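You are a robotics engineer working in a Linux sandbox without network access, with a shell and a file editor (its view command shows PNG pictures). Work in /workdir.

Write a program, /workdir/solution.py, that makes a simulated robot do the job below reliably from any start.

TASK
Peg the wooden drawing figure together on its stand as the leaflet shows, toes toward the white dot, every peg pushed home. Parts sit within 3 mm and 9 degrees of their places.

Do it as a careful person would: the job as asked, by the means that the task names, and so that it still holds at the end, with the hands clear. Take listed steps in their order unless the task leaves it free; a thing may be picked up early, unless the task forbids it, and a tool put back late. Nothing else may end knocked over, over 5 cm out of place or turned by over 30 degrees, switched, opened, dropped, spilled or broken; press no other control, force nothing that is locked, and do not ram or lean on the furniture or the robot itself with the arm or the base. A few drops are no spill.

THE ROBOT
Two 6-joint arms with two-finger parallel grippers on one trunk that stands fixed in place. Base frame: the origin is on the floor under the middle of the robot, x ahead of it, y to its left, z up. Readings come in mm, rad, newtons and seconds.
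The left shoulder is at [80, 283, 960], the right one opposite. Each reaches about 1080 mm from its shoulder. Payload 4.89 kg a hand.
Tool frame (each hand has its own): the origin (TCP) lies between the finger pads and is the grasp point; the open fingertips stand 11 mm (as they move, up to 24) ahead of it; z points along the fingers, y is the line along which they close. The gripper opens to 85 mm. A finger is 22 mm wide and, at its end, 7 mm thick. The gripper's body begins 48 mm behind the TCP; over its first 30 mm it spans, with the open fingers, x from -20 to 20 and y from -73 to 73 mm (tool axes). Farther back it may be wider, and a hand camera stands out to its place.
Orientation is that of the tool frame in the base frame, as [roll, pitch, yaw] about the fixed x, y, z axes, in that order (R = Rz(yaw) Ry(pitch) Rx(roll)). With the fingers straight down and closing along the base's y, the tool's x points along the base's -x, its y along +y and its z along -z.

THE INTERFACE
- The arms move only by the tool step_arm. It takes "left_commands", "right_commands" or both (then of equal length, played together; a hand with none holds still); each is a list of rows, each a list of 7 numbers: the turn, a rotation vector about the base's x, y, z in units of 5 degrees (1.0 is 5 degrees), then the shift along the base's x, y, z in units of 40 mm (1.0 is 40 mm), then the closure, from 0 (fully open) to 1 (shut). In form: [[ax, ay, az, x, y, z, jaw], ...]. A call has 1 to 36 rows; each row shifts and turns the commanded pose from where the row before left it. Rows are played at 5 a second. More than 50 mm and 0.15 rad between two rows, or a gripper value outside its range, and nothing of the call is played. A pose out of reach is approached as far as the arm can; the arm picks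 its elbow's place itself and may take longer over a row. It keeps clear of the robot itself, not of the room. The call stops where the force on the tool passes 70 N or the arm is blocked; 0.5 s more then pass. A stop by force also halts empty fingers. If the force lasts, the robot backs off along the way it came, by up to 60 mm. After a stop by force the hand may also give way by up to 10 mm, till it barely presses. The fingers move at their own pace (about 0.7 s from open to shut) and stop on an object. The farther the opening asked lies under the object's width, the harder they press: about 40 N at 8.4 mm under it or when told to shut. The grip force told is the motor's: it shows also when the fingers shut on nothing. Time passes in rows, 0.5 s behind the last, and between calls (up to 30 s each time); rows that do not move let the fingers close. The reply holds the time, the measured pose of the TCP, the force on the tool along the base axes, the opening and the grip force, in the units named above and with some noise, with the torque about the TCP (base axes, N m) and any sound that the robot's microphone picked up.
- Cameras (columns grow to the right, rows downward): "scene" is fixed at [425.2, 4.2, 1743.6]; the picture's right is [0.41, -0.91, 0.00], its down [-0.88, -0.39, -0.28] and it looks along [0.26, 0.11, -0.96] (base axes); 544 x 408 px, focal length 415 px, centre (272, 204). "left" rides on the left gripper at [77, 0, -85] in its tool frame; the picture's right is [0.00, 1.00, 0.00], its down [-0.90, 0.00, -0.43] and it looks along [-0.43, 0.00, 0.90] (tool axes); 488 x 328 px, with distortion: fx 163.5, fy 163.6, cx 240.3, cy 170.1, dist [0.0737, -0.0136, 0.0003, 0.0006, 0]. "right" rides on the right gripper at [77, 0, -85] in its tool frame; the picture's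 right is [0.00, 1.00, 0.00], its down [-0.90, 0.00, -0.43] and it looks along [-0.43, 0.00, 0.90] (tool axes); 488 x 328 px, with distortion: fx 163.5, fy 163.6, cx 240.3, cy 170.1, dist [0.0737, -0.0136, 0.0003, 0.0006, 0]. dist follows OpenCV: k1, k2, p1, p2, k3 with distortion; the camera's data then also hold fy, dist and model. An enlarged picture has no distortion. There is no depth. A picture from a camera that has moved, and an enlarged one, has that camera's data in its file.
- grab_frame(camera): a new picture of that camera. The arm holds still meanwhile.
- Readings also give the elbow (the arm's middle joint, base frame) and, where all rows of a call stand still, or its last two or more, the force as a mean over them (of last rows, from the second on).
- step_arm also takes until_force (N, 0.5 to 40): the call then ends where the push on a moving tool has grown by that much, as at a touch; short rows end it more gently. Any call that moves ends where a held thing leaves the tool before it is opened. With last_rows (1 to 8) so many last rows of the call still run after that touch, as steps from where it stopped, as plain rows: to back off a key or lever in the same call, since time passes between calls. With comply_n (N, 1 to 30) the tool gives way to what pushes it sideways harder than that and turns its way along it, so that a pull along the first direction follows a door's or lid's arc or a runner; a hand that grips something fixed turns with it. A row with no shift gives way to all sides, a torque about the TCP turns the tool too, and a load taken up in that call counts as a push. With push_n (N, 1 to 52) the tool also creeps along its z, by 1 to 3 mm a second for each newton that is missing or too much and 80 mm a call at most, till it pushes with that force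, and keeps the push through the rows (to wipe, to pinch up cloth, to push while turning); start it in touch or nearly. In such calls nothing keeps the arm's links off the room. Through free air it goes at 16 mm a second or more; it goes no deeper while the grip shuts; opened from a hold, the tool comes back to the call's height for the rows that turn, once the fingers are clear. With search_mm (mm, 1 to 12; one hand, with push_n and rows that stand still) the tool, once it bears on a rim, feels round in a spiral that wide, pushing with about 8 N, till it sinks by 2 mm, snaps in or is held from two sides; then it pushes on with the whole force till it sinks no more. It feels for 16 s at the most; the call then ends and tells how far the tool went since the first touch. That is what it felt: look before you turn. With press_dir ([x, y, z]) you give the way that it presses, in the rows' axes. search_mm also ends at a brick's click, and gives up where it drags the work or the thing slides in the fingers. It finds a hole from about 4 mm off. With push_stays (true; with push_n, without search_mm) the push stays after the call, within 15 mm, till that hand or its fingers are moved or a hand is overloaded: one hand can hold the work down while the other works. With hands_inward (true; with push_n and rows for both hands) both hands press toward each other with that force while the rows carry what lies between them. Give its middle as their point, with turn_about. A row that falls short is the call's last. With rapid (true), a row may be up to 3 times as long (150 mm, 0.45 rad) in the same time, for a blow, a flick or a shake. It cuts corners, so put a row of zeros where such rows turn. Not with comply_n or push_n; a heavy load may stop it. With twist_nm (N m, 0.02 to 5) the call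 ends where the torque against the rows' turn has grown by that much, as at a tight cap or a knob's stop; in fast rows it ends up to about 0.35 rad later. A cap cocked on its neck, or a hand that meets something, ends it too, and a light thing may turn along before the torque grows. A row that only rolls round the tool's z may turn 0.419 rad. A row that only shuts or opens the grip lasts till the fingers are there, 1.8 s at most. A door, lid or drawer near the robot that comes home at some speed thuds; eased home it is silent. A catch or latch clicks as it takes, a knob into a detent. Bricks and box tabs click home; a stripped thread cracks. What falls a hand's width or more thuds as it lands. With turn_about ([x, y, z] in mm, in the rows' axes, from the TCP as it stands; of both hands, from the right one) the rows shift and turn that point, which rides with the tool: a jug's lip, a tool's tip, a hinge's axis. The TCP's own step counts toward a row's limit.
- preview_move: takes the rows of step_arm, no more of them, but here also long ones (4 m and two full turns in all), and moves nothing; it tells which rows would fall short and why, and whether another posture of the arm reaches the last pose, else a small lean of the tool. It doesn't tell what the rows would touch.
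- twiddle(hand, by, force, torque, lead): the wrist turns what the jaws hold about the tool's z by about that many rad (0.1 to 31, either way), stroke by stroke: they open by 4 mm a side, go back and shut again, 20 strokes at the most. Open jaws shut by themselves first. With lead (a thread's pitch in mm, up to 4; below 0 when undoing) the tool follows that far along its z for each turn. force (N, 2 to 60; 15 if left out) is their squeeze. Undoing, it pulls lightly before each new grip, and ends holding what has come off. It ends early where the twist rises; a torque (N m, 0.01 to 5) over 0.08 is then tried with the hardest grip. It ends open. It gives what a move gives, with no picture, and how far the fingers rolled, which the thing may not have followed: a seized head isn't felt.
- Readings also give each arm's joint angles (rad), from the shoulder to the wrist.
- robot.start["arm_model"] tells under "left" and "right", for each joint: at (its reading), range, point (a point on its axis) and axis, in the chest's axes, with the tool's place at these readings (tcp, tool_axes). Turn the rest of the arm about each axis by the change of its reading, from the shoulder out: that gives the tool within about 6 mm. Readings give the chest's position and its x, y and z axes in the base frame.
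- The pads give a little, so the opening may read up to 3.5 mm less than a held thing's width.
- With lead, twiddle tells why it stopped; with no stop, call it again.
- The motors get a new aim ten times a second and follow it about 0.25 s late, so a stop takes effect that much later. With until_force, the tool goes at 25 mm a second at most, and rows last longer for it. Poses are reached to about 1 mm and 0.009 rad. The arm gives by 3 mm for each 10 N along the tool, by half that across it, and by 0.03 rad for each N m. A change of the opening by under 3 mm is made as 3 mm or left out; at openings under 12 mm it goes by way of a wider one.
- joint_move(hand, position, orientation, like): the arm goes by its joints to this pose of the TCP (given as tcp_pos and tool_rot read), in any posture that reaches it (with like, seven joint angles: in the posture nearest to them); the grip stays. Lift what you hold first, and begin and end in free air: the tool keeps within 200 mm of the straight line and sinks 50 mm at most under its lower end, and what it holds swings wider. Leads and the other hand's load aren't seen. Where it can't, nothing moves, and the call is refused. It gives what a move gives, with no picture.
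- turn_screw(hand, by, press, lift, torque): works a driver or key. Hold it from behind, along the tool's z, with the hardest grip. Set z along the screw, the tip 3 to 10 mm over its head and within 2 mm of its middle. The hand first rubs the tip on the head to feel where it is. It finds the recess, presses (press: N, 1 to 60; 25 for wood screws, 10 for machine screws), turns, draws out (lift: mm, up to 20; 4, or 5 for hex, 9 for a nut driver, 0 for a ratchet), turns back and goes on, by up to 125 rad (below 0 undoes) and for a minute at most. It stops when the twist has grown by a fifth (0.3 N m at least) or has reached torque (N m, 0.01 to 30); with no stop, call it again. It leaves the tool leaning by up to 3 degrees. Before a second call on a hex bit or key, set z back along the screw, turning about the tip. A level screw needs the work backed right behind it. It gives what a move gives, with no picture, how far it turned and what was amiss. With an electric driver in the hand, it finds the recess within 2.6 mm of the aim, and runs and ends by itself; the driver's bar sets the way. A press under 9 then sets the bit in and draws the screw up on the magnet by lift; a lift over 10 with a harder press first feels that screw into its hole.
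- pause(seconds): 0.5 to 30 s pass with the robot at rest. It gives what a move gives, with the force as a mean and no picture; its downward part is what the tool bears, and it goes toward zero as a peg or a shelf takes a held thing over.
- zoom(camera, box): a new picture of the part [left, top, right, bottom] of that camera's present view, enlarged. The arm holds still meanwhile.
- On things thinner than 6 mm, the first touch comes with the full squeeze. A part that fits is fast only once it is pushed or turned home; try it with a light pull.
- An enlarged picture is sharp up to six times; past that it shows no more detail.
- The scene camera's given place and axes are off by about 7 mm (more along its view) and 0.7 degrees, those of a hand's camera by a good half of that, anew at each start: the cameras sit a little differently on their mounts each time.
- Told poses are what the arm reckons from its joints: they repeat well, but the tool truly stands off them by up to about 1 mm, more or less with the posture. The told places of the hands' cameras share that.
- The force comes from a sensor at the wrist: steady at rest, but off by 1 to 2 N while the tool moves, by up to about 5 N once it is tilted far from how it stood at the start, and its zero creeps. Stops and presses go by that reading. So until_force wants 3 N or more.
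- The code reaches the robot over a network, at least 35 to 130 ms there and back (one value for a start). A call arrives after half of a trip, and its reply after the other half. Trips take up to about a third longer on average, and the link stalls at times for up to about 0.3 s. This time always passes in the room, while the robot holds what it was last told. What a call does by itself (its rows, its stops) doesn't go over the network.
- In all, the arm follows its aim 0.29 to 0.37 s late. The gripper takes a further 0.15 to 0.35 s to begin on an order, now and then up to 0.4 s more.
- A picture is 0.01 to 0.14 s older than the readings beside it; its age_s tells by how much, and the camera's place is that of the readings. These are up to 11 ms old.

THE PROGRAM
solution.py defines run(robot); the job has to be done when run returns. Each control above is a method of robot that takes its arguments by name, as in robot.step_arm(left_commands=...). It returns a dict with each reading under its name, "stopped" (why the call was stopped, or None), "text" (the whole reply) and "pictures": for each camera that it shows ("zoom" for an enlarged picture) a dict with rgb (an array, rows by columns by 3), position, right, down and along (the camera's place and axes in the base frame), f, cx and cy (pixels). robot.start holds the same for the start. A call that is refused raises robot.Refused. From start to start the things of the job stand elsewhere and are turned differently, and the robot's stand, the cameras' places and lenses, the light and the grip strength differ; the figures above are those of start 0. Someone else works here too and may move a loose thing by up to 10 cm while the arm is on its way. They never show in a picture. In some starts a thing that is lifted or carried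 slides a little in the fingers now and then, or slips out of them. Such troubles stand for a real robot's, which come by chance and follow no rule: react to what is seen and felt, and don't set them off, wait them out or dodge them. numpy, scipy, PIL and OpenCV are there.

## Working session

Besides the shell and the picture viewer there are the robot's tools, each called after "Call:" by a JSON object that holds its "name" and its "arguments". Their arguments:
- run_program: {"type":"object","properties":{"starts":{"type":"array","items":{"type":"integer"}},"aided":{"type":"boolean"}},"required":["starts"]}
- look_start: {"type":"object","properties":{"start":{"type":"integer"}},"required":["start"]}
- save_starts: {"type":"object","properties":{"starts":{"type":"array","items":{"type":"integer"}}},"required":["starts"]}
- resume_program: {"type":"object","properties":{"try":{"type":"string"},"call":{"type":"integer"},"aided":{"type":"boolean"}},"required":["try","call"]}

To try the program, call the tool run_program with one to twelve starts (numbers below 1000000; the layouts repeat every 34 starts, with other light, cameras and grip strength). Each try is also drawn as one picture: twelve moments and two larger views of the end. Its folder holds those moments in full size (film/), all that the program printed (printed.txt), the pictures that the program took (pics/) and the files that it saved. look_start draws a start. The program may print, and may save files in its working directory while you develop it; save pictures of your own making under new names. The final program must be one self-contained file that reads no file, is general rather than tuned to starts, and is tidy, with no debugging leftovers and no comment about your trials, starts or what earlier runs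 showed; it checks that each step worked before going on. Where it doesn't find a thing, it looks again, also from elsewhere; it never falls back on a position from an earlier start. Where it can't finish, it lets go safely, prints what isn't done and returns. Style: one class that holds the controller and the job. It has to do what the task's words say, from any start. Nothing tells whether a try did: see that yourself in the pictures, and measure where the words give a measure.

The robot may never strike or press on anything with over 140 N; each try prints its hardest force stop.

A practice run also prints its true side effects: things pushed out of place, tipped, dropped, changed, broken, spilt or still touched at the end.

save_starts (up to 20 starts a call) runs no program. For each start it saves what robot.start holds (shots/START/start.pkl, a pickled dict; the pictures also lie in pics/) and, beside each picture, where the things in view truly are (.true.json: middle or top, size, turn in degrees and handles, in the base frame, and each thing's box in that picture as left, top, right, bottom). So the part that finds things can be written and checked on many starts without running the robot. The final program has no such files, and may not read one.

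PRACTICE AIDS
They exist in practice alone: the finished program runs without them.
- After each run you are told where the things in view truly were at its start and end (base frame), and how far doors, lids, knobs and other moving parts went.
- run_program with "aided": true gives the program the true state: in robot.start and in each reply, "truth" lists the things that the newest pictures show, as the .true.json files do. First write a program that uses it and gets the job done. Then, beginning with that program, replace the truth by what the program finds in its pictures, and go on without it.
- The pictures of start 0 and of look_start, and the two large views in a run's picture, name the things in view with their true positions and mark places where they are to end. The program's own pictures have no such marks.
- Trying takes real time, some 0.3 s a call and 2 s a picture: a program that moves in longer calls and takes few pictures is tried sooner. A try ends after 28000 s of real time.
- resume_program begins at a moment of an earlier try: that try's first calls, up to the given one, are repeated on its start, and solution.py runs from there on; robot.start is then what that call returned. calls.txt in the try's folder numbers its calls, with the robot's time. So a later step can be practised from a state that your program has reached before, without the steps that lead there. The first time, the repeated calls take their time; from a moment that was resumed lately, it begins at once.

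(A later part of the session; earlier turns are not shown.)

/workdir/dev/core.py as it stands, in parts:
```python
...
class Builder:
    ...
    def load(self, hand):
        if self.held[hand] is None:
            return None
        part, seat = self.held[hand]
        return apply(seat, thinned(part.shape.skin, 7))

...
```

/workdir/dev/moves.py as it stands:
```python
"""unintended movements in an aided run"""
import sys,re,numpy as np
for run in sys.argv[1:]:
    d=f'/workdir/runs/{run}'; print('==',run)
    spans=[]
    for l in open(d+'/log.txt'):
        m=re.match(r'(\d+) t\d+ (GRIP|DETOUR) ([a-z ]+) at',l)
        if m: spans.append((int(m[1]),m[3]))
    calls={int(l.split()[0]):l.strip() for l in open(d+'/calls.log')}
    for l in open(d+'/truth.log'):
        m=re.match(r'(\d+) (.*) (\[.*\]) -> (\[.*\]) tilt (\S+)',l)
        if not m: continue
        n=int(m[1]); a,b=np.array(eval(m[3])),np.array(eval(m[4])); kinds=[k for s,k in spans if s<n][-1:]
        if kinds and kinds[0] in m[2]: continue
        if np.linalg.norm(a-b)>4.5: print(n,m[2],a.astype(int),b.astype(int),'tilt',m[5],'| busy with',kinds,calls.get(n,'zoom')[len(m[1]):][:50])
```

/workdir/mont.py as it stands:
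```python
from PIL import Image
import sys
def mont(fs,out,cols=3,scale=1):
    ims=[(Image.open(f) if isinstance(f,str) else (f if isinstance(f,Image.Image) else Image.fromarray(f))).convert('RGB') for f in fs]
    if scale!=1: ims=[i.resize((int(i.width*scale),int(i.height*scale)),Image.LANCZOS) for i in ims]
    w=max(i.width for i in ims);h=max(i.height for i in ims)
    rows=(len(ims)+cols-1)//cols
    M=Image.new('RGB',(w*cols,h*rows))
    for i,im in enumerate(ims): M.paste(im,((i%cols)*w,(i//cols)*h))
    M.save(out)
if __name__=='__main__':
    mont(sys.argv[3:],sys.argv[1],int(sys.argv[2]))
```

```bash
cd /workdir; cat dev/p6_plan.py; sed -n 1,280p dev/p7_job.py
```

```text
    # ------------------------------------------------------------ choosing grips

    def site(self, part, pose, way_out=Z, without=(), extra=()):
        """A place to take the part from or to bring it to; it comes and goes along way_out."""
        if part.shape.fold == 0 and abs(pose[2, 2]) < 0.98:
            pose = pose @ spin(np.arctan2(pose[2, 1], pose[2, 0]) * Z)
        return SimpleNamespace(poses=pose @ part.shape.turns, way_out=way_out,
                               room=self.room(without=[part, *without], extra=extra))

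    def reach_costs(self, hand, holds, site):
        """For each hold: what it costs to have the part so at the site (inf: it can't be done), and in which turn."""
        tools = (site.poses[None] @ holds.tool[:, None]).reshape(-1, 4, 4)
        widths = np.repeat(np.ceil(holds.width / 2) * 2 - 1, len(site.poses))
        stages = [(0, 0, PLAY), (0, 0, 0), (BACK_OFF, 0, PLAY), (0, LIFT, 0), (12, 0, PLAY), (28, 0, PLAY), (0, 10, 0)]
        least, slack, first = np.full(len(tools), 10.0), np.full(len(tools), 1.0), inverse(hand, tools)[0]
        for back, lift, play in stages:
            rows = np.flatnonzero(least > TIGHT)
            q, left = inverse(hand, shift(lift * site.way_out) @ tools[rows] @ shift(-back * Z))
            slack[rows] = np.minimum(slack[rows], left)
            least[rows] *= (left > 0.03) & (np.abs(q - first[rows]).max(1) < 0.7)
            for width in np.unique(widths[rows]):
                some = (least[rows] > TIGHT) & (widths[rows] == width)
                if some.any():
                    least[rows[some]] = np.minimum(least[rows[some]], self.clearance(
                        hand, q[some], min(width + play, OPEN), site.room, enough=10.0))
        costs = np.where(least > TIGHT, 3 / np.maximum(least, TIGHT) + ramp(slack, 0.3, 0), np.inf).reshape(-1, len(site.poses))
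        return costs.min(1), site.poses[costs.argmin(1)]

    def best_grip(self, part, source, target, holds=None):
        """The cheapest grip in which one hand can take the part at the source, if any, and leave it at the target."""
        best = SimpleNamespace(part=part, cost=np.inf)
        for first, hand in itertools.product(range(0, len(HOLDS[part.kind]), 60), SIDE):
            some = (holds[hand] if holds else HOLDS[part.kind])[first:first + 60]
            some = some[some.cost + 0.9 < best.cost]
            picks, sources = self.reach_costs(hand, some, source) if source else (0 * some.cost, some.tool)
            rows = np.flatnonzero(some.cost + picks + 0.4 < best.cost)
            places, targets = self.reach_costs(hand, some[rows], target)
            totals = some.cost[rows] + picks[rows] + places
            if totals.min(initial=np.inf) < best.cost:
                k = totals.argmin()
                best = SimpleNamespace(part=part, cost=totals[k], hand=hand, hold=some[rows[k]], site=target,
                                       source=sources[rows[k]], target=targets[k])
        return best

    def usable_holds(self, part, site, most=90):
        """For each hand, a choice of the holds in which it can have the part at the site."""
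        usable = {}
        for hand in SIDE:
            holds = HOLDS[part.kind].copy()
            holds.cost += np.concatenate([self.reach_costs(hand, holds[k:k + 200], site)[0] for k in range(0, len(holds), 200)])
            order = np.argsort(holds.cost + self.random.uniform(0, 1.5, len(holds)))[:most]
            usable[hand] = holds[order[np.isfinite(holds.cost[order])]]
        return usable

    def resting_places(self, part):
        """Poses in which the part could be laid down clear of everything, without end; handy ones come oftener."""
        spots = apply(self.board, grid(np.arange(-140, 111, 10), np.arange(-350, 351, 10), [0]))
        points = np.concatenate([apply(body.T, body.shape.skin) for body in self.bodies() if body is not part])
        space = cKDTree(points[:, :2]).query(spots[:, :2])[0] - 0.6 * part.shape.radius
        odds = np.clip(space, 0, 40) ** 2 * np.exp(-norm(spots - [700, self.board[1, 3], self.table]) / 150) + 1e-9
        tree, rests = cKDTree(points), [up for up in part.shape.rests if up[2] > -0.8 and (up[2] < 0.99 or part.kind == "foot")]
        while True:
            up = rests[self.random.integers(len(rests))]
            pose = spin(self.random.uniform(0, 2 * np.pi) * Z) @ swing(up, Z) @ shift(-part.shape.centre)
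            spot = spots[self.random.choice(len(spots), p=odds / odds.sum())]
            pose = shift(spot - apply(pose, part.shape.corners)[:, 2].min() * Z) @ pose
            yield pose, tree.query(apply(pose, part.shape.skin))[0].min()

    def plan_rest(self, part, source, holds, target=None):
        """A grip that lays the part down somewhere else, if possible so that it can go on from there to the target."""
        onward = self.usable_holds(part, target) if target else None
        options = []
        for tried, (pose, space) in enumerate(self.resting_places(part)):
            if tried > 150 or sum(cost < 20 for cost, _, _ in options) > 5:
                break
            if space > 10:
                rest = self.site(part, pose)
                grip = self.best_grip(part, source, rest, holds)
                if np.isfinite(grip.cost):
                    later = self.best_grip(part, rest, target, onward).cost if target else 0
                    wobbly = not lies_steady(part.shape, pose[2, :3])
                    options.append((grip.cost + min(later, 40) + 4 * wobbly + 30 / space, tried, grip))
        return min(options)[2] if options else None

    def plan_detour(self, part, target):
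        """A grip that gets the part, or one that is in its way, into a better place."""
        source = self.site(part, part.T)
        holds = self.usable_holds(part, source)
        grip = self.plan_rest(part, source, holds, target) if any(map(len, holds.values())) else None
        neighbours = sorted((other for other in self.loose if other is not part), key=lambda other: norm(middle(other) - middle(part)))
        for count, other in enumerate(neighbours[:3], 1):
            if grip is None and any(map(len, self.usable_holds(part, self.site(part, part.T, without=neighbours[:count])).values())):
                source = self.site(other, other.T)
                grip = self.plan_rest(other, source, self.usable_holds(other, source))
        return grip

    def open_sockets(self, kind, parent):
        """Where on the figure parts of a kind are still missing: (the parts that take the pegs, the pose)."""
        parents = [body for body in self.figure if body.kind == parent]
        facing = next((body for body in self.figure if body.kind == "chest"), self.stand).T
        if kind == "pelvis":
            sockets = [(parents, astride(parents, facing))]
        else:
            numbers = (1, 2) if kind == "upper arm" else (0, 1) if kind == "foot" else (0,)
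            mouths = [(body, body.T @ body.shape.sockets[k]) for body in parents for k in numbers]
            sockets = [([body], frame((swing(facing[:3, 2], mouth[:3, 2]) @ facing)[:3, :3], mouth[:3, 3]))
                       for body, mouth in mouths]
        return [(bodies, T) for bodies, T in sockets
                if all(norm(body.T[:3, 3] - T[:3, 3]) > 10 for body in self.figure if body.kind == kind)]

    def choose(self, kind, parent):
        """The part of this kind to take next, its socket and the grip, such that its twin gets in, too."""
        parts, sockets = [part for part in self.loose if part.kind == kind], self.open_sockets(kind, parent)
        sources, options = [self.site(part, part.T) for part in parts], []
        for (i, part), (j, (parents, socket)) in itertools.product(enumerate(parts), enumerate(sockets)):
            target = self.site(part, socket, socket[:3, 2])
            grip = self.best_grip(part, sources[i], target)
            grip.parents, grip.site, later = parents, target, 0
            if len(parts) == len(sockets) == 2 and np.isfinite(grip.cost):
                twin, other = parts[1 - i], sockets[1 - j][1]
                later = self.best_grip(twin, sources[1 - i], self.site(twin, other, other[:3, 2], extra=[thing(kind, socket)])).cost
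            options.append((min(grip.cost, 60) + min(later, 20), len(options), grip))
        return min(options)[2]

    # ------------------------------------------------------------ close looks

    def eye(self, hand):
        return (self.tool(hand) @ self.mount(hand))[:3, 3]

    def close_up(self, hand, bodies, around=None, within=45.0, margin=10.0, most=2):
        """A picture of the bodies, or of as much of them as lies so near to the point around."""
        points = np.concatenate([apply(body.T, thinned(body.shape.skin, 5)) for body in bodies])
        if around is not None:
            points = points[norm(points - around) < within]
        return self.photo(hand, (points[:, None] + margin * np.r_[np.eye(3), -np.eye(3)]).reshape(-1, 3), 6.0, most)

    def go_and_watch(self, hand, targets, axis, subjects, good=(), tried=(), distances=(150, 200, 270), steep=0.35):
        """Takes the camera to where it sees the targets from the side of the axis.

        The new view is to add most to the good views, and to be none of the tried ones over again.
        """
        centre = (targets.min(0) + targets.max(0)) / 2
        spots = grid(rad(np.arange(0, 360, 15)), rad([5, 17, 30, 43, 58]), distances)
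        ways = bearing(spots[:, 0], spots[:, 1])
        eyes = centre + spots[:, 2:] * ways
        knowledge = (np.eye(3) - ways[:, :, None] * ways[:, None]) * (distances[0] / spots[:, 2, None, None]) ** 2
        for way in (unit(view.T[:3, 3] - centre) for view in good):
            knowledge += np.eye(3) - np.outer(way, way)
        costs = np.sqrt(np.trace(inv(knowledge + 0.05 * np.eye(3)), axis1=1, axis2=2)) * (1.2 if good else 0.2)
        for view in tried:
            costs += 4 * ramp(angle_between(ways, view.T[:3, 3] - centre), rad(40), rad(20))
        costs += 2 * (ways @ axis - steep) ** 2 + 1.5 * ramp(eyes[:, 2] - self.table, 110, 60)
        other = OTHER[hand]
        costs += 2.5 * (sight_clearance(eyes, targets, *arm_balls(other, self.joints(other), self.gap(other))) < 0.5).mean(1)
        tree = self.room(without=subjects).cloud.coarse
        lines = centre + np.linspace(0.15, 1, 40)[:, None] * (eyes - centre)[:, None]
        costs += 1.5 * ramp(tree.query(lines, distance_upper_bound=10)[0].min(1), 10, 3)
        roomy = tree.query(eyes, distance_upper_bound=50)[0] > 40
        keep = np.argsort(costs + 9 * ~roomy + 2 * ramp(norm(eyes - [60, 420 * SIDE[hand], 960]), 950, 1100))[:150]
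        return self.go_to_first(hand, self.vantages(hand, eyes[keep], costs[keep], targets, (0, -22, 22), self.gap(hand))[0], 14)

    def carried_by(self, body):
        """The body and all of the figure that rests on it."""
        bodies = [body]
        for other in self.figure[1:]:
            if any(among(parent, bodies) for parent in other.grip.parents):
                bodies.append(other)
        return bodies

    def play_in_figure(self, shifts=1.5):
        """For fit: how the stand may slide, and how each part may wobble on its peg."""
        groups = [(self.figure, leeway([0.1, 0.1, 0.3], [shifts, shifts, 0.6]), ORIGIN)]
        below_hips = ("foot", "shin", "thigh")
        for body in self.figure[1:]:
            bodies = [one for one in self.carried_by(body) if (one.kind in below_hips) == (body.kind in below_hips)]
            aside = 1.0 if body.kind == "pelvis" else 0.2
            turns = [0.7, 0.7, 0.01 if body.shape.fold == 0 else 2.5 if body.kind in ("chest", "hand") else 0.7]
            groups.append((bodies, leeway(turns, [aside, aside, 0.3], body.T[:3, :3]), ORIGIN))
        return groups

    def fit_scene(self, views, part, turns=3.0, shifts=1.5, reaches=(4, 3, 2, 1.5, 1, 0.7, 0.5)):
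        """Fits the figure and one more part to the views; the first view sets the frame."""
        fit(self.play_in_figure() + [loosely(part, turns, shifts)], views, reaches, self.bodies(),
            [([view], leeway(0.08, 0.7)) for view in views[1:]])

    def held_part(self, hand):
        """The part in the hand, at its present pose."""
        part, seat = self.held[hand]
        part.T = self.tool(hand) @ seat
        return part

    def note_seat(self, hand):
        part = self.held[hand][0]
        self.held[hand] = (part, inv(self.tool(hand)) @ part.T)

    def find_in_hand(self, grip, views):
        """Fits the held part to the views; it counts as having slid only where they speak clearly for that."""
        part, tool = self.held_part(grip.hand), self.tool(grip.hand)
        if self.gap(grip.hand) < 3:
            raise Setback(f"the {part.kind} slipped out of the {grip.hand} hand")
        group, before = ([part], leeway([3, 6, 3], [2, 0.5, 2], tool[:3, :3]), grip.hold.contact), part.T

        def rated():
            met, seen = evidence(part, views, self.bodies(), 0.5).sum(0)
            slid = norm(apply(part.T, part.shape.corners) - apply(before, part.shape.corners)).max()
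            return met - 0.6 * (seen - met) - 14 * ramp(slid, 1.5, 4), met / (seen + 5), part.T

        found = [rated()]
        fit([group], views, (3, 2, 1.5, 1, 0.7), self.bodies())
        found.append(rated())
        if found[1][1] < 0.6:
            for turn, x, z in grid(rad(np.r_[-80:81:10]), (-6, 0, 6), (-5, 0, 5, 10)):
                if abs(turn) + np.hypot(x, z) / 10 < 1.5:
                    twist = np.r_[turn * tool[:3, 1], tool[:3, :3] @ [x, 0, z]]
                    part.T = nudged(before, twist, point(before, grip.hold.contact))
                    fit([group], views, (3.5, 2.5, 1.5, 1), self.bodies())
                    found.append(rated())
        _, sureness, part.T = max(found[:1] + [entry for entry in found if entry[1] > 0.35], key=lambda entry: entry[0])
        self.note_seat(grip.hand)
        return sureness

    # ------------------------------------------------------------ taking and leaving

    def roomy_opening(self, grip, tool):
        """The opening that leaves the fingers most room at this pose of the tool, both inside and out."""
        room, q = self.room(without=[grip.part]), inverse(grip.hand, tool @ shift(-np.outer([0, 10, 25], Z)))[0]
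        openings = np.minimum(grip.hold.width + np.array([16, 12, 9, 7, PLAY]), OPEN)
        outside = np.array([self.clearance(grip.hand, q, opening, room).min() for opening in openings])
        return openings[np.argmax(outside > np.minimum(outside.max() - 0.3, (openings - grip.hold.width) / 2))]

    def go_before(self, grip):
        """Takes the open hand to where its straight way to the part begins."""
        hand, goal = grip.hand, grip.part.T @ grip.hold.tool
        opening = self.roomy_opening(grip, goal)
        self.travel(OTHER[hand], PARKED)
        if self.gap(hand) > opening + 3:
            self.set_fingers(hand, opening)
        self.travel(hand, inverse(hand, goal @ shift(-BACK_OFF * Z))[0])
        self.set_fingers(hand, opening)
        self.rest()

    def get_hold(self, grip):
        """Goes straight to the part and shuts the fingers on it; if that fails, draws back and tells so."""
        hand, part, opening = grip.hand, grip.part, self.gap(grip.hand)
        goal = part.T @ grip.hold.tool
        back_off = goal @ shift(-BACK_OFF * Z)
        self.arrive(hand, back_off)
        blocked = self.line(hand, goal, 6, until_force=5)
        if not blocked:
            self.arrive(hand, goal)
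            self.set_fingers(hand, 0)
            self.rest()
        if blocked or not -4.5 < self.gap(hand) - grip.hold.width < 2.5 or self.gap(hand) < 3:
            self.log("miss", blocked, self.gap(hand), grip.hold.width)
            self.set_fingers(hand, max(opening, self.gap(hand) + PLAY))
            self.line(hand, back_off, 8)
            return False
        self.held[hand], self.grip = (part, inv(self.tool(hand)) @ part.T), grip
        return True

    def shows(self, hand, part, turns, shifts, reaches):
        """Fits the loose part to a close look; tells whether that bears it out."""
        view, before = self.close_up(hand, [part]), part.T
        fit([loosely(part, turns, shifts)], [view], reaches, self.bodies())
        met, seen = evidence(part, [view], self.bodies(), 0.6)[0]
        self.log("look", part, view, met / (seen + 5), before)
        return met > 0.72 * (seen - 5)

    def take(self, grip):
        """Picks the part up, after a look whether it is still there."""
        hand, part = grip.hand, grip.part
        part.T = grip.source
        self.go_before(grip)
        if not self.shows(hand, part, 2, 1, (2, 1.5, 1, 0.7)) and norm(middle(part) - self.doubted) > 3:
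            self.doubted = middle(part)
            self.lose(part)
            raise Setback(f"the {part.kind} is not where it was")
        if not self.get_hold(grip):
            self.lose(part)
            raise Setback(f"the {hand} hand did not get hold of the {part.kind}")
        self.forget(part)
        if self.line(hand, shift(LIFT * Z) @ self.tool(hand), 5):
            raise Setback(f"the {part.kind} could not be lifted")

    def lose(self, part):
        self.forget(part)
        self.last_seen.append(middle(part))

    def carry(self, grip):
        """Brings the held part to over its target; if it has slid on the way, the target is chosen anew."""
        hand, room = grip.hand, self.room()
        for _ in range(3):
            seat = self.held[hand][1]
            q, slack = inverse(hand, shift(np.outer([45, 32, LIFT], grip.site.way_out)) @ grip.target @ inv(seat))
            roomy = (slack > 0.05) & (self.clearance(hand, q, self.gap(hand), room, self.load(hand)) > 8)
            self.travel(hand, q[roomy.argmax() if roomy.any() else -1])
            self.rest()
            view = self.close_up(hand, [self.held_part(hand)], margin=14)
            sureness = self.find_in_hand(grip, [view])
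            self.log("held", grip.part, view, sureness, self.tool(hand) @ seat)
            if self.sits_as_planned(grip):
                return
            again = self.best_grip(grip.part, None, grip.site, self.present_hold(grip))
            if not np.isfinite(again.cost):
                break
            grip.hold, grip.target = again.hold, again.target
        raise Setback(f"the {grip.part.kind} has slid too far in the fingers")

    def sits_as_planned(self, grip):
        change = grip.hold.tool @ self.held[grip.hand][1]
        return norm(turn_between(np.eye(4), change)) < rad(7) and norm(point(change, grip.hold.contact) - grip.hold.contact) < 3

    def present_hold(self, grip):
        """The one way in which the part is held now, for each hand's list of holds."""
        holds, seat = HOLDS[grip.part.kind][:1].copy(), self.held[grip.hand][1]
        holds[0] = inv(seat), self.gap(grip.hand) + 0.5, point(inv(seat), point(inv(grip.hold.tool), grip.hold.contact)), 0
        return {grip.hand: holds, OTHER[grip.hand]: holds[:0]}

    def let_go(self, grip):
        hand = grip.hand
        self.held_part(hand)
        self.set_fingers(hand, self.roomy_opening(grip, self.tool(hand)))
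        self.held[hand] = None
        self.line(hand, self.tool(hand) @ shift(-BACK_OFF * Z), 6)
        self.rest()

    def lay_down(self, grip):
        """Puts the held part down at the grip's target, on the board."""
        self.carry(grip)
        hand, part = grip.hand, grip.part
        goal = grip.target @ inv(self.held[hand][1])
        self.arrive(hand, shift(6 * Z) @ goal, 8)
        self.line(hand, shift(0.2 * Z) @ goal, 1.5, until_force=3)
        self.let_go(grip)
        self.loose.append(part)
        if not lies_steady(part.shape, grip.target[2, :3]) or not self.shows(hand, part, 6, 3, (4, 3, 2, 1, 0.7)):
            self.lose(part)

    # ------------------------------------------------------------ pegging

    def look_at_joint(self, grip, hands):
        centre = self.socket(grip)[:3, 3] + 8 * grip.site.way_out
        return [self.close_up(hand, self.figure + [grip.part], centre, *((45, 8, 2) if hand == grip.hand else (85, 8, 4)))
                for hand in hands]

    def socket(self, grip):
        """Where the part belongs, by the present poses of the parts that take it."""
        place = grip.parents[0].T @ grip.offset
        return place if len(grip.parents) == 1 else astride(grip.parents, place)

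    def misfit(self, grip):
        """How the part stands off its socket: sideways at the peg's tip, outward, and turned."""
        off = inv(self.socket(grip)) @ grip.part.T
        turn = angle_between(off[:3, 2], Z) if grip.part.shape.fold == 0 else norm(turn_between(np.eye(4), off))
        return norm(point(off, -PEG * Z)[:2]), off[2, 3], turn

    def sight(self, grip):
        """Measures the held part against its socket, from as many sides as it takes."""
        hand, part, watcher = grip.hand, self.held_part(grip.hand), OTHER[grip.hand]
        socket = self.socket(grip)
        targets = apply(socket, grid((-4, 4), (-4, 4), (-1, 5, 12)))
        views = useful = self.look_at_joint(grip, [hand])
        for _ in range(3):
            if not self.go_and_watch(watcher, targets, socket[:3, 2], grip.parents, useful, views[1:]):
                break
            views = views + self.look_at_joint(grip, [watcher])
            self.find_in_hand(grip, views)
            self.fit_scene(views, part)
            self.note_seat(hand)
            scene = self.bodies() + [part]
            proofs = [sum(evidence(body, views, scene, 0.5) for body in bodies) for bodies in ([part], grip.parents)]
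            good = [(proof[:, 0] > 12) & (proof[:, 0] > 0.55 * proof[:, 1]) for proof in proofs]
            useful = list(itertools.compress(views, good[0] & good[1]))
            self.log("sight", grip, views, proofs)
            rays = unit(np.array([view.T[:3, 3] for view in views]) - socket[:3, 3])
            if all(norm(cross(rays[some][:, None], rays[some])).max(initial=0) > 0.5 for some in good):
                return
        if len(views) > 1 and not good[1].any():
            self.figure_in_doubt = True
        if not any(view.hand == watcher for view in useful):
            raise Setback(f"the {part.kind} and its hole cannot be made out")

    def seated(self, grip):
        """The tool's pose at which the held part is in its socket."""
        return self.socket(grip) @ inv(self.held[grip.hand][1])

    def measure(self, grip, what):
        """Fits the held part and the figure anew, from where the cameras are."""
        self.rest()
        part = self.held_part(grip.hand)
        views = self.look_at_joint(grip, [grip.hand, OTHER[grip.hand]])
        self.fit_scene(views, part, 2, 1)
        self.note_seat(grip.hand)
        self.log("depth", grip, views, what)

    def feel_in(self, grip):
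        """Lets the wrist feel a foot's square peg into its sharp-edged slot, and push it down."""
        hand = grip.hand
        self.arrive(hand, shift((PEG + 0.6) * Z) @ self.seated(grip), 5)
        self.rest()
        unloaded = self.force(hand)
        self.note(self.robot.step_arm(**{hand + "_commands": [[0, 0, 0, 0, 0, 0, 1]] * 3},
                                      push_n=8, search_mm=2, press_dir=[0, 0, -1]))
```

```bash
cd /workdir; sed -n 281,560p dev/p7_job.py
```

```text
        self.ease_off(hand, unloaded)

    def push_home(self, grip):
        """Pushes the held part into its socket; if it does not go in, draws it back and tells so."""
        hand, axis = grip.hand, self.socket(grip)[:3, 2]
        beyond = 1.6 if axis[2] > 0.95 else 0.9
        self.arrive(hand, shift((PEG + 2.5) * axis) @ self.seated(grip), 5)
        for push in range(3):
            if grip.part.kind == "foot" and push == 0:
                stopped = self.feel_in(grip)
            else:
                stopped = self.line(hand, shift(-beyond * axis) @ self.seated(grip), 1.6, until_force=4)
            self.measure(grip, stopped)
            aside, out, _ = self.misfit(grip)
            if aside < 1.8 and -1.5 < out < 0.9 + 0.3 * push:
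                return True
            if aside > 1.8 or not 0 < out < 7:
                break
        self.line(hand, shift((LIFT - max(out, 0)) * axis) @ self.tool(hand), 3)
        return False

    def skew(self, trunk):
        """How far the pelvis or the chest is turned away from facing as the stand does."""
        across = self.stand.T[:2, :2].T @ trunk.T[:2, 0]
        return np.arctan(across[1] / across[0])

    def square_up(self, grip):
        """With the held part pegged in, turns the pelvis or the chest to face as the stand does."""
        if grip.part.kind not in ("pelvis", "chest", "upper arm", "forearm", "hand"):
            return
        trunk = next((body for body in self.figure if body.kind == "chest"), grip.part)
        for _ in range(3):
            self.log("square", np.degrees(self.skew(trunk)))
            if abs(self.skew(trunk)) < rad(0.8):
                break
            motion = nudged(np.eye(4), np.r_[-self.skew(trunk) * Z, 0, 0, 0], trunk.T[:3, 3])
            self.line(grip.hand, motion @ self.tool(grip.hand), 1.5)
            for body in self.carried_by(trunk):
                body.T = motion @ body.T
            self.measure(grip, "square")

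    def peg_in(self, grip):
        """Brings the held part to the figure, pegs it in, lets go and checks that it sits."""
        hand, part = grip.hand, grip.part
        self.carry(grip)
        grip.offset, grip.reseats = inv(grip.parents[0].T) @ grip.target, 0
        for _ in range(3):
            self.arrive(hand, shift(17 * grip.site.way_out) @ self.seated(grip), 8)
            self.sight(grip)
            if self.push_home(grip):
                break
        else:
            raise Setback(f"the {part.kind} does not go into its hole")
        self.leave_in_figure(grip)
        if not self.figure_in_doubt and not self.sits_well(grip):
            self.reseat(grip)

    def leave_in_figure(self, grip):
        """Lets go of the pegged part and sees how it sits."""
        part = grip.part
        self.square_up(grip)
        self.let_go(grip)
        views = self.look_at_joint(grip, [grip.hand, OTHER[grip.hand]])
        self.fit_scene(views, part)
        aside, out, _ = self.misfit(grip)
        sureness = match(part, views, self.bodies(), 0.5)
        self.log("seat", grip, views, sureness)
        self.figure_in_doubt |= sureness < 0.45 or aside > 2.5 or out > 8
        part.grip = grip
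        self.figure.append(part)

    def sits_well(self, grip):
        aside, out, turn = self.misfit(grip)
        return aside < 2.5 and out < 1.5 and turn < rad(6)

    def reseat(self, grip):
        """Grips a part of the figure once more and pushes it home."""
        self.log("RESEAT", grip.part.kind)
        grip.reseats += 1
        self.go_before(grip)
        if self.get_hold(grip):
            self.figure = [body for body in self.figure if body is not grip.part]
            self.line(grip.hand, shift(-0.5 * grip.site.way_out) @ self.seated(grip), 1.5, until_force=4)
            self.measure(grip, "again")
            self.leave_in_figure(grip)
        else:
            self.figure_in_doubt = True

    # ------------------------------------------------------------ checking the figure

    def free_hands(self):
        return [hand for hand in SIDE if self.held[hand] is None]

    def follow_stand(self):
        """Makes sure where the stand is, and moves the figure with it."""
        centre, views = self.stand.T[:3, 3], []
        region = np.stack([centre[:2] - 200, centre[:2] + 200])
        for hand in (self.free_hands() * 4)[:4]:
            self.travel(OTHER[hand], PARKED)
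            if self.go_and_watch(hand, centre + 130 * CIRCLE[::4], Z, self.figure, (), views, (330, 400), steep=0.8):
                views.append(self.photo(hand, centre + 180 * CIRCLE, 3.0, 4))
                if match(self.stand, views[-1:], self.figure, 1.2) > 0.6:
                    return
                stand = find_stand(views[-1], region, centre[2])
                if stand is not None:
                    fit([loosely(stand, [0.01, 0.01, 5], [3, 3, 0.01])], views[-1:], (3, 2, 1))
                    motion = stand.T @ inv(self.stand.T)
                    for body in self.figure:
                        body.T = motion @ body.T
        if not views or match(self.stand, views, self.figure, 1.2) < 0.4:
            raise Setback("the stand cannot be made out")

    def look_over(self, bodies, views, distances):
        """Adds to the views one of the bodies from another side, and fits the figure to them all."""
        points = np.concatenate([apply(body.T, thinned(body.shape.skin, 12)) for body in bodies])
        targets = thinned(points, np.ptp(points, axis=0).max() / 4)
        hands = self.free_hands()[::-1 if len(views) % 2 else 1]
        hand = next((hand for hand in hands if self.go_and_watch(hand, targets, Z, self.figure, views, views, distances)), None)
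        if hand:
            views.append(self.close_up(hand, bodies, most=9))

    def fit_figure(self, views):
        fit(self.play_in_figure(), views, (5, 4, 3, 2, 1.5, 1, 0.7), self.bodies(),
            [([view], leeway(0.06, 0.5)) for view in views])

    def is_there(self, part, views):
        """Whether the figure's part shows in the views or, failing that, in close looks from other sides."""
        close = []
        for _ in range(4):
            met, seen = evidence(part, views + close, self.bodies(), 0.7).T
            self.log("there", part.kind, met.round(), seen.round())
            if (met > 0.55 * seen + 10).any() and met.sum() > 0.4 * seen.sum():
                return True
            if len(close) == 3 or met.sum() < 0.2 * (seen.sum() - 150):
                break
            self.look_over([part], close, (160, 210, 280))
            self.fit_figure(views + close)
        return met.sum() > 0.4 * seen.sum()

    def inspect(self):
        """Looks the figure over from several sides; what is not on it any more counts as missing again."""
        self.follow_stand()
        views, gone = [], []
        for _ in range(3):
            self.look_over(self.figure, views, (350, 420, 490))
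        if len(views) < 2:
            raise Setback("the figure cannot be seen from enough sides")
        self.fit_figure(views)
        for part in self.figure[:0:-1]:
            if len(self.carried_by(part)) == 1 and not self.is_there(part, views):
                self.figure = [body for body in self.figure if body is not part]
                gone.append(part)
        self.log("inspect", views, gone)
        self.last_seen += [middle(part) for part in gone[:1]]
        self.figure_in_doubt = False

    def right_hands(self):
        """Reseats a hand of the whole figure if it sits amiss or the chest has turned; tells whether it did."""
        chest = next(body for body in self.figure if body.kind == "chest")
        for grip in (body.grip for body in self.figure if body.kind == "hand"):
            if grip.reseats < 2 and not (self.sits_well(grip) and abs(self.skew(chest)) < rad(4)):
                self.reseat(grip)
                return True
        return False

    # ------------------------------------------------------------ the job

    def next_step(self):
        placed = [body.kind for body in self.figure]
        return next(((kind, parent) for kind, count, parent in STEPS if placed.count(kind) < count), None)

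    def find_missing(self, needed):
        """Looks for parts that went missing; gives up only if none of the needed kind turns up."""
        while self.last_seen:
            around = self.last_seen.pop()
            if self.missing():
                self.search(around)
        for _ in range(3):
            if needed in self.missing():
                self.search()
        if not any(part.kind == needed for part in self.loose):
            raise LookupError(f"no {needed} was found")

    def add(self, kind, parent):
        """Pegs one part of the kind into the figure, or first puts one where it can be gripped for that."""
        self.find_missing(kind)
        grip = self.choose(kind, parent)
        self.log("grip", grip)
        if np.isfinite(grip.cost):
            self.take(grip)
            self.peg_in(grip)
        else:
            detour = self.plan_detour(grip.part, grip.site)
            self.log("detour", detour)
            if detour is None:
                self.lose(grip.part)
                raise Setback(f"there is no way to grip the {kind}")
            self.take(detour)
            self.lay_down(detour)

    def put_aside(self, hand):
        """Lays down what the hand holds, if it still holds it."""
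        self.rest()
        part = self.held_part(hand)
        if self.gap(hand) < 3:
            self.held[hand] = None
            self.lose(part)
            self.figure_in_doubt |= norm(middle(part)[:2] - self.stand.T[:2, 3]) < 160
            return
        if self.figure_in_doubt:
            self.inspect()
        self.travel(OTHER[hand], PARKED)
        self.find_in_hand(self.grip, [self.close_up(hand, [self.held_part(hand)], margin=14)])
        grip = self.plan_rest(part, None, self.present_hold(self.grip))
        if grip is None:
            raise Setback(f"there is no place to put the {part.kind} down")
        self.lay_down(grip)

    def withdraw(self):
        """Gets both hands empty and out of the way."""
        for hand in SIDE:
            if self.held[hand]:
                self.put_aside(hand)
        for hand in sorted(SIDE, key=lambda one: -norm(self.tool(one)[:2, 3])):
            self.travel(hand, PARKED)

    def advance(self):
        """Does the next thing that is to do; tells whether the figure stands whole and checked."""
        if any(self.held.values()):
            self.withdraw()
        elif self.board is None:
            self.withdraw()
            self.survey(self.calibrate())
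        elif self.figure_in_doubt:
            self.inspect()
        elif self.next_step():
            self.add(*self.next_step())
        else:
            self.inspect()
            return self.next_step() is None and not self.right_hands()
        return False

    def work(self):
        """Builds the figure, taking setbacks as they come, and leaves with empty hands."""
        trouble, most_placed, in_vain = None, 0, 0
        while in_vain < PATIENCE:
            try:
                if self.advance():
                    trouble = None
                    break
            except LookupError as error:
                trouble = error
                break
            except (Setback, self.robot.Refused) as error:
                trouble = error
                self.log("SETBACK", error)
            in_vain = 0 if len(self.figure) > most_placed else in_vain + 1
            most_placed = max(most_placed, len(self.figure))
            self.log("step")
        for _ in range(3):
            try:
                self.withdraw()
                break
            except (Setback, self.robot.Refused) as error:
                trouble = trouble or error
        placed = [body.kind for body in self.figure]
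        left = [kind for kind, count, _ in STEPS for _ in range(count - placed.count(kind))]
        if left or trouble:
            print(f"Not done: {', '.join(left) or 'the last check'} ({trouble or 'no way was found'}).")
        else:
            print("The figure stands whole on its stand.")


def run(robot):
    Builder(robot).work()
```

```bash
cd /workdir; cat dev/exp.py; grep -h -i "miss" runs/02[0-4]_*/log.txt | cut -c1-150 | awk '{$1="";print}' | sort | uniq -c | sort -rn | head -30; python - <<'E'
import json,glob
for f in sorted(glob.glob('/workdir/shots/*/pics/*scene.true.json'))[:20]:
    d=json.load(open(f))
    L=d if isinstance(d,list) else d.get('things',d)
    for t in L:
        if 'chest' in str(t.get('name','')): print(f.split('/')[3], {k:v for k,v in t.items() if k!='box'})
E
```

```text
from debug import *
sys.path.insert(0,'/workdir')
from mont import mont
def off(A,B): return np.r_[np.degrees(turn_between(A,B)),B[:3,3]-A[:3,3]]
def local(A,B): M=inv(A)@B; return np.r_[np.degrees(turn_between(np.eye(4),M)),M[:3,3]]
def tilt(T): return int(np.degrees(np.arccos(np.clip(T[2,2],-1,1))))
def fm(v,n=1): return '['+' '.join(f'{x:.{n}f}' for x in np.ravel(v))+']'
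def describe(g):
    if g is None or not np.isfinite(g.cost): return 'none'
    H=g.hold; lean=np.degrees(np.arccos(np.clip(-H.tool[2,2],-1,1))); c=point(inv(H.tool),H.contact)
    return f'{g.part.kind} at{fm(middle(g.part),0)} t{tilt(g.part.T)}>{tilt(g.target)} {g.hand[0]}{lean:.0f}/w{H.width:.0f}/d{fingertip(H.width)-c[2]:.0f}/x{c[0]:.0f}={g.cost:.1f}'
COUNT=[0]
def say(b,*a): print(f"{b.robot.n} t{b.readings['time']:.0f}",*a,file=open('log.txt','a'))
def pic(b,tag,views,bodies,centre,r=42):
    os.makedirs('dbg',exist_ok=True)
    ims=[draw(v,bodies,b.bodies(),crop=(centre,r,300)) for v in views]
    cv2.imwrite(f'dbg/{b.robot.n:04d}_{tag}.jpg',np.concatenate(ims,1)[...,::-1])
def log(b,what,*a):
    if what in('grip','detour'): say(b,what.upper(),describe(a[0]))
    elif what in('look','held'):
        part,view,m,T0=a; say(b,' ',what,f'{m:.2f}',fm(local(T0,part.T)),*([f'gap {b.gap(view.hand)}'] if what=='held' else [])); pic(b,what,[view],[part],middle(part))
    elif what in('sight','depth','seat'):
        g,views=a[:2]; S=b.socket(g); extra=[fm(p,0) for p in a[2]] if what=='sight' else [str(x)[:17] if not isinstance(x,float) else round(x,2) for x in a[2:]]
        if what=='depth': extra.append(fm(b.readings[g.hand+'_force']))
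        say(b,' ',what,fm(local(S,g.part.T)),*extra); pic(b,what,views,b.figure+[g.part],S[:3,3]+6*S[:3,2])
        if os.path.exists('/workdir/KEEP'): P(open(f'dbg/{b.robot.n:04d}_{what}.pkl','wb')).dump(([pack(v) for v in views],b.figure,g.part))
    elif what=='step':
        checkpoint(b,f'{b.robot.n}')
        if os.path.exists('/workdir/STOP'): raise SystemExit
    elif what=='inspect':
        views,gone=a; S=b.stand.T
        say(b,' inspect gone',[g.kind for g in gone],' '.join(f'{p.kind}:{match(p,views,b.bodies(),.7):.2f}' for p in b.figure))
        for p in b.figure[1:]:
            m=local(b.socket(p.grip),p.T); say(b,'    ',p.kind,fm(m),fm(point(inv(S),middle(p))))
        os.makedirs('dbg',exist_ok=True); c=np.mean([middle(p) for p in b.figure],0)
        cv2.imwrite(f'dbg/{b.robot.n:04d}_inspect.jpg',np.concatenate([draw(v,b.figure,b.bodies(),crop=(c,200,600)) for v in views],1)[...,::-1])
        P(open(f'dbg/{b.robot.n:04d}_inspect.pkl','wb')).dump(([pack(v) for v in views],b.figure,None))
    else: say(b,' ',what,*[round(x,2) if isinstance(x,float) else str(x)[:90] for x in a])
Builder.log=log
def resume(robot,path):
    b=restore(robot,path)
    for k,v in dict(last_seen=[],doubted=ORIGIN,figure_in_doubt=False,grip=None).items():
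        if not hasattr(b,k): setattr(b,k,v)
    return b
def fresh(robot): return Builder(Counted(robot))
      1  t959 miss None 78.3 74.98
      1  t947 miss None 78.0 74.98
      1  t937 miss None 78.4 74.98
      1  t909 miss None 13.7 32.47
      1  t895 miss None 78.3 74.98
      1  t876 miss None 78.5 74.98
      1  t864 miss None 78.4 74.98
      1  t836 miss None 78.3 74.98
      1  t790 miss None 78.4 74.98
      1  t779 miss None 78.3 74.98
      1  t714 miss None 78.4 74.98
      1  t690 miss None 0.0 22.89
      1  t381 miss None 0.0 33.0
      1  t358 miss None 13.7 32.47
      1  t325 miss None 0.0 33.0
      1  t284 miss None 13.7 32.2
      1  t210 miss None 13.7 33.0
      1  t1813 miss None 78.4 74.98
      1  t1735 miss None 78.4 74.98
      1  t1728 miss None 78.5 74.98
      1  t1665 miss None 78.4 74.98
      1  t1662 miss None 78.5 74.98
      1  t1652 miss None 78.3 74.98
      1  t1612 miss None 78.5 74.98
      1  t1597 miss None 78.3 74.98
      1  t1581 miss None 78.4 74.98
      1  t1549 miss None 78.5 74.98
      1  t1531 miss None 78.3 74.98
      1  t1503 miss None 78.4 74.98
      1  t1491 miss None 78.0 74.98
0 {'name': 'wooden chest', 'centre': [656.0, 188.0, 767.0], 'size': [79.0, 29.0, 58.0], 'yaw': -69.0, 'tilt': 0, 'foot_top_z': [738.0, 796.0]}
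1 {'name': 'wooden chest', 'centre': [879.0, -107.0, 769.0], 'size': [79.0, 29.0, 58.0], 'yaw': -90.0, 'tilt': 0, 'foot_top_z': [740.0, 798.0]}
10 {'name': 'wooden chest', 'centre': [741.0, -45.0, 751.0], 'size': [79.0, 29.0, 58.0], 'yaw': 147.0, 'tilt': 82, 'foot_top_z': [726.0, 776.0]}
11 {'name': 'wooden chest', 'centre': [657.0, -52.0, 759.0], 'size': [79.0, 29.0, 58.0], 'yaw': 130.0, 'tilt': 0, 'foot_top_z': [730.0, 788.0]}
12 {'name': 'wooden chest', 'centre': [686.0, -12.0, 767.0], 'size': [79.0, 29.0, 58.0], 'yaw': 172.0, 'tilt': 0, 'foot_top_z': [738.0, 796.0]}
13 {'name': 'wooden chest', 'centre': [776.0, -88.0, 767.0], 'size': [79.0, 29.0, 58.0], 'yaw': 60.0, 'tilt': 0, 'foot_top_z': [738.0, 796.0]}
14 {'name': 'wooden chest', 'centre': [930.0, -207.0, 769.0], 'size': [79.0, 29.0, 58.0], 'yaw': -90.0, 'tilt': 0, 'foot_top_z': [740.0, 798.0]}
15 {'name': 'wooden chest', 'centre': [730.0, 58.0, 767.0], 'size': [79.0, 29.0, 58.0], 'yaw': 20.0, 'tilt': 0, 'foot_top_z': [738.0, 796.0]}
16 {'name': 'wooden chest', 'centre': [880.0, -157.0, 769.0], 'size': [79.0, 29.0, 58.0], 'yaw': -90.0, 'tilt': 0, 'foot_top_z': [740.0, 798.0]}
17 {'name': 'wooden chest', 'centre': [746.0, 5.0, 767.0], 'size': [79.0, 29.0, 58.0], 'yaw': -8.0, 'tilt': 0, 'foot_top_z': [738.0, 796.0]}
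18 {'name': 'wooden chest', 'centre': [781.0, -122.0, 751.0], 'size': [79.0, 29.0, 58.0], 'yaw': 81.0, 'tilt': 82, 'foot_top_z': [726.0, 776.0]}
19 {'name': 'wooden chest', 'centre': [646.0, -89.0, 767.0], 'size': [79.0, 29.0, 58.0], 'yaw': 60.0, 'tilt': 0, 'foot_top_z': [738.0, 796.0]}
2 {'name': 'wooden chest', 'centre': [829.0, -157.0, 751.0], 'size': [79.0, 29.0, 58.0], 'yaw': 83.0, 'tilt': 76, 'foot_top_z': [724.0, 779.0]}
3 {'name': 'wooden chest', 'centre': [741.0, -94.0, 767.0], 'size': [79.0, 29.0, 58.0], 'yaw': 99.0, 'tilt': 0, 'foot_top_z': [738.0, 796.0]}
34 {'name': 'wooden chest', 'centre': [656.0, 188.0, 767.0], 'size': [79.0, 29.0, 58.0], 'yaw': -69.0, 'tilt': 0, 'foot_top_z': [738.0, 796.0]}
35 {'name': 'wooden chest', 'centre': [879.0, -107.0, 769.0], 'size': [79.0, 29.0, 58.0], 'yaw': -90.0, 'tilt': 0, 'foot_top_z': [740.0, 798.0]}
36 {'name': 'wooden chest', 'centre': [829.0, -157.0, 751.0], 'size': [79.0, 29.0, 58.0], 'yaw': 83.0, 'tilt': 76, 'foot_top_z': [724.0, 779.0]}
37 {'name': 'wooden chest', 'centre': [741.0, -94.0, 767.0], 'size': [79.0, 29.0, 58.0], 'yaw': 99.0, 'tilt': 0, 'foot_top_z': [738.0, 796.0]}
38 {'name': 'wooden chest', 'centre': [883.0, -21.0, 767.0], 'size': [79.0, 29.0, 58.0], 'yaw': 171.0, 'tilt': 0, 'foot_top_z': [738.0, 796.0]}
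39 {'name': 'wooden chest', 'centre': [591.0, -337.0, 743.0], 'size': [79.0, 29.0, 58.0], 'yaw': -180.0, 'tilt': 86, 'foot_top_z': [720.0, 767.0]}
```

```bash
cd /workdir; grep -n -i "grip chest\|detour chest\|grip.*chest" runs/02[04]_*/log.txt | cut -c1-260 | awk -F: '{k=$1; c[k]++; if(c[k]<=2) print}'
```

```text
runs/020_start1/log.txt:59:683 t791 GRIP chest at[880 -107 776] t0>0 l53/w29/d19/x1=1.1
runs/020_start17/log.txt:61:701 t764 GRIP chest at[747 4 773] t0>0 l8/w29/d19/x-0=0.9
runs/020_start3/log.txt:80:799 t1033 GRIP chest at[741 -94 774] t0>0 l23/w29/d19/x0=0.9
runs/020_start6/log.txt:99:955 t1187 GRIP chest at[965 -30 773] t0>0 r53/w29/d19/x1=1.8
runs/020_start7/log.txt:67:828 t989 GRIP chest at[694 33 773] t0>0 l0/w29/d19/x0=0.9
runs/020_start9/log.txt:67:711 t858 GRIP chest at[880 32 773] t0>0 l8/w29/d19/x-0=0.9
runs/024_start0/log.txt:54:644 t802 GRIP chest at[656 188 773] t0>0 l0/w29/d19/x0=0.9
runs/024_start0/log.txt:57:710 t857 GRIP chest at[708 149 752] t85>0 l82/w75/d3/x-0=3.8
runs/024_start10/log.txt:52:607 t685 GRIP chest at[744 -41 751] t81>0 l53/w75/d3/x7=4.1
runs/024_start10/log.txt:56:686 t768 GRIP chest at[744 -41 751] t81>0 l53/w75/d3/x7=4.0
runs/024_start11/log.txt:75:908 t1149 GRIP chest at[657 -53 766] t0>0 l0/w29/d19/x0=0.9
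runs/024_start2/log.txt:55:624 t757 GRIP chest at[836 -158 753] t76>0 r60/w75/d5/x-7=3.8
runs/024_start2/log.txt:59:701 t814 GRIP chest at[836 -158 753] t76>0 r60/w75/d5/x-7=3.7
runs/024_start4/log.txt:50:598 t792 GRIP chest at[883 -22 774] t0>0 l30/w29/d19/x-1=1.1
runs/024_start8/log.txt:53:677 t775 GRIP chest at[834 -143 774] t0>0 l53/w29/d12/x1=1.1
```

```bash
cd /workdir; sed -n 1,14p runs/024_start0/log.txt | cut -c1-200; awk '$1>=240 && $1<=275' runs/024_start0/calls.log | cut -c1-220; python dev/moves.py 024_start0 | head -20; grep -n "miss" runs/02[0-4]*/log.txt | grep "22.89"
```

```text
179 t165 GRIP foot at[915 31 753] t0>0 l15/w33/d7/x6=3.9
185 t209   look 0.92 [-0.1 0.1 -0.1 -0.4 0.3 -0.1]
198 t231   held 0.83 [0.2 -0.6 -0.1 0.3 -0.3 -1.0] gap 33.5
207 t240   sight [0.5 1.2 -0.6 0.7 0.3 17.8] [99 138 103 158] [322 342 294 304]
226 t271   depth [-0.3 0.5 -0.1 -0.4 -0.0 0.0] None [-0.5 -1.4 -0.1]
235 t276   seat [-0.6 1.0 -0.5 -0.5 -0.1 0.0] 0.9
235 t276 GRIP foot at[722 256 753] t0>0 l0/w33/d6/x-0=2.7
240 t288   look 0.92 [-0.2 0.3 0.3 0.4 0.0 -0.0]
254 t313   held 0.82 [0.6 0.3 -0.2 0.6 -0.2 -0.5] gap 33.5
266 t332   sight [0.0 -0.2 0.2 -0.7 -0.2 17.3] [124 141 79 100] [281 286 364 394]
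286 t363   depth [-0.3 0.4 -0.2 -0.1 -0.0 0.0] None [-0.1 -1.0 0.3]
295 t369   seat [-0.5 0.0 0.1 0.3 0.1 0.1] 0.87
295 t369 GRIP shin at[881 -162 778] t0>0 l45/w16/d17/x1=1.0
306 t396   look 0.75 [-0.0 -0.1 -0.0 -0.1 0.5 0.3]
241 step_arm {'left_commands': 1} 289.0 [724.7, 257.8, 823.6] [-0.2, -0.6, 0.3] 48.4 None
242 step_arm {'left_commands': 1} 289.9 [723.9, 258.6, 823.6] [-0.4, -0.8, 0.1] 48.4 None
243 step_arm {'left_commands': 1} 290.8 [725.4, 258.1, 822.9] [-0.4, -0.8, 0.5] 48.4 None
244 step_arm {'left_commands': 9, 'until_force': 5} 293.5 [724.2, 257.8, 773.8] [-0.3, -0.5, 0.9] 48.4 None
245 step_arm {'left_commands': 1} 294.4 [724.3, 258.0, 772.6] [-0.2, -1.2, 0.4] 48.4 None
246 step_arm {'left_commands': 1} 295.3 [724.2, 257.8, 773.7] [-0.3, -0.2, 0.5] 48.4 None
247 step_arm {'left_commands': 1} 297.4 [724.2, 257.8, 773.7] [-0.1, -0.6, 0.5] 33.5 None
248 pause {'seconds': 0.5} 298.4 None
249 step_arm {'left_commands': 5} 300.1 [724.1, 257.8, 793.9] [-0.2, -0.7, -0.1] 33.5 None
250 step_arm {'left_commands': 36} 308.9 [755.2, 147.2, 813.2] [-0.4, -0.3, 0.6] 33.5 None
251 step_arm {'left_commands': 10} 311.6 [798.5, 138.4, 830.4] [-0.5, -1.2, 0.0] 33.5 None
252 pause {'seconds': 0.5} 312.6 None
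255 step_arm {'left_commands': 4} 314.3 [797.8, 137.2, 801.1] [-0.5, -1.1, 0.9] 33.5 None
258 step_arm {'right_commands': 17} 324.7 [241.3, -190.6, 900.1] [3.0, -0.4, 3.8] 85.3 None
259 step_arm {'right_commands': 15} 328.4 [552.2, 276.7, 867.0] [-0.8, -0.8, -0.7] 85.3 None
260 step_arm {'right_commands': 4} 330.0 [680.9, 213.5, 824.7] [-0.5, -0.6, -0.5] 85.3 None
261 step_arm {'right_commands': 1} 330.9 [698.8, 210.0, 787.8] [-1.1, -0.6, -0.1] 85.3 None
262 pause {'seconds': 0.5} 332.0 None
267 step_arm {'left_commands': 1} 333.5 [797.4, 138.4, 795.7] [-0.2, -0.9, 0.6] 33.5 None
268 step_arm {'left_commands': 1} 334.3 [798.0, 137.3, 796.9] [-0.4, -0.9, 0.3] 33.5 None
269 step_arm {'left_commands': 1} 335.2 [797.3, 138.3, 795.8] [-0.4, -0.8, 0.4] 33.5 None
270 step_arm {'left_commands': 1} 336.1 [797.9, 137.2, 794.6] [-0.2, -1.1, 0.2] 33.5 None
271 step_arm {'left_commands': 1} 337.0 [797.6, 138.2, 794.5] [-0.4, -0.9, 0.3] 33.5 None
272 pause {'seconds': 0.5} 338.1 None
273 step_arm {'left_commands': 3, 'push_n': 8, 'search_mm': 2, 'press_dir': [0, 0, -1]} 356.0 [798.6, 138.6, 783.4] [-5.2, 2.6, 10.0] 33.5 None
274 pause {'seconds': 0.5} 357.0 None
275 step_arm {'left_commands': 1} 357.9 [798.3, 138.3, 783.4] [1.2, 0.0, 3.0] 33.5 None
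== 024_start0
260 wooden chest [656 188 767] [712 153 751] tilt 85 | busy with ['foot']  step_arm {'right_commands': 4} 330.0 [680.9, 213.
runs/020_start1/log.txt:51:577 t690   miss None 0.0 22.89
```

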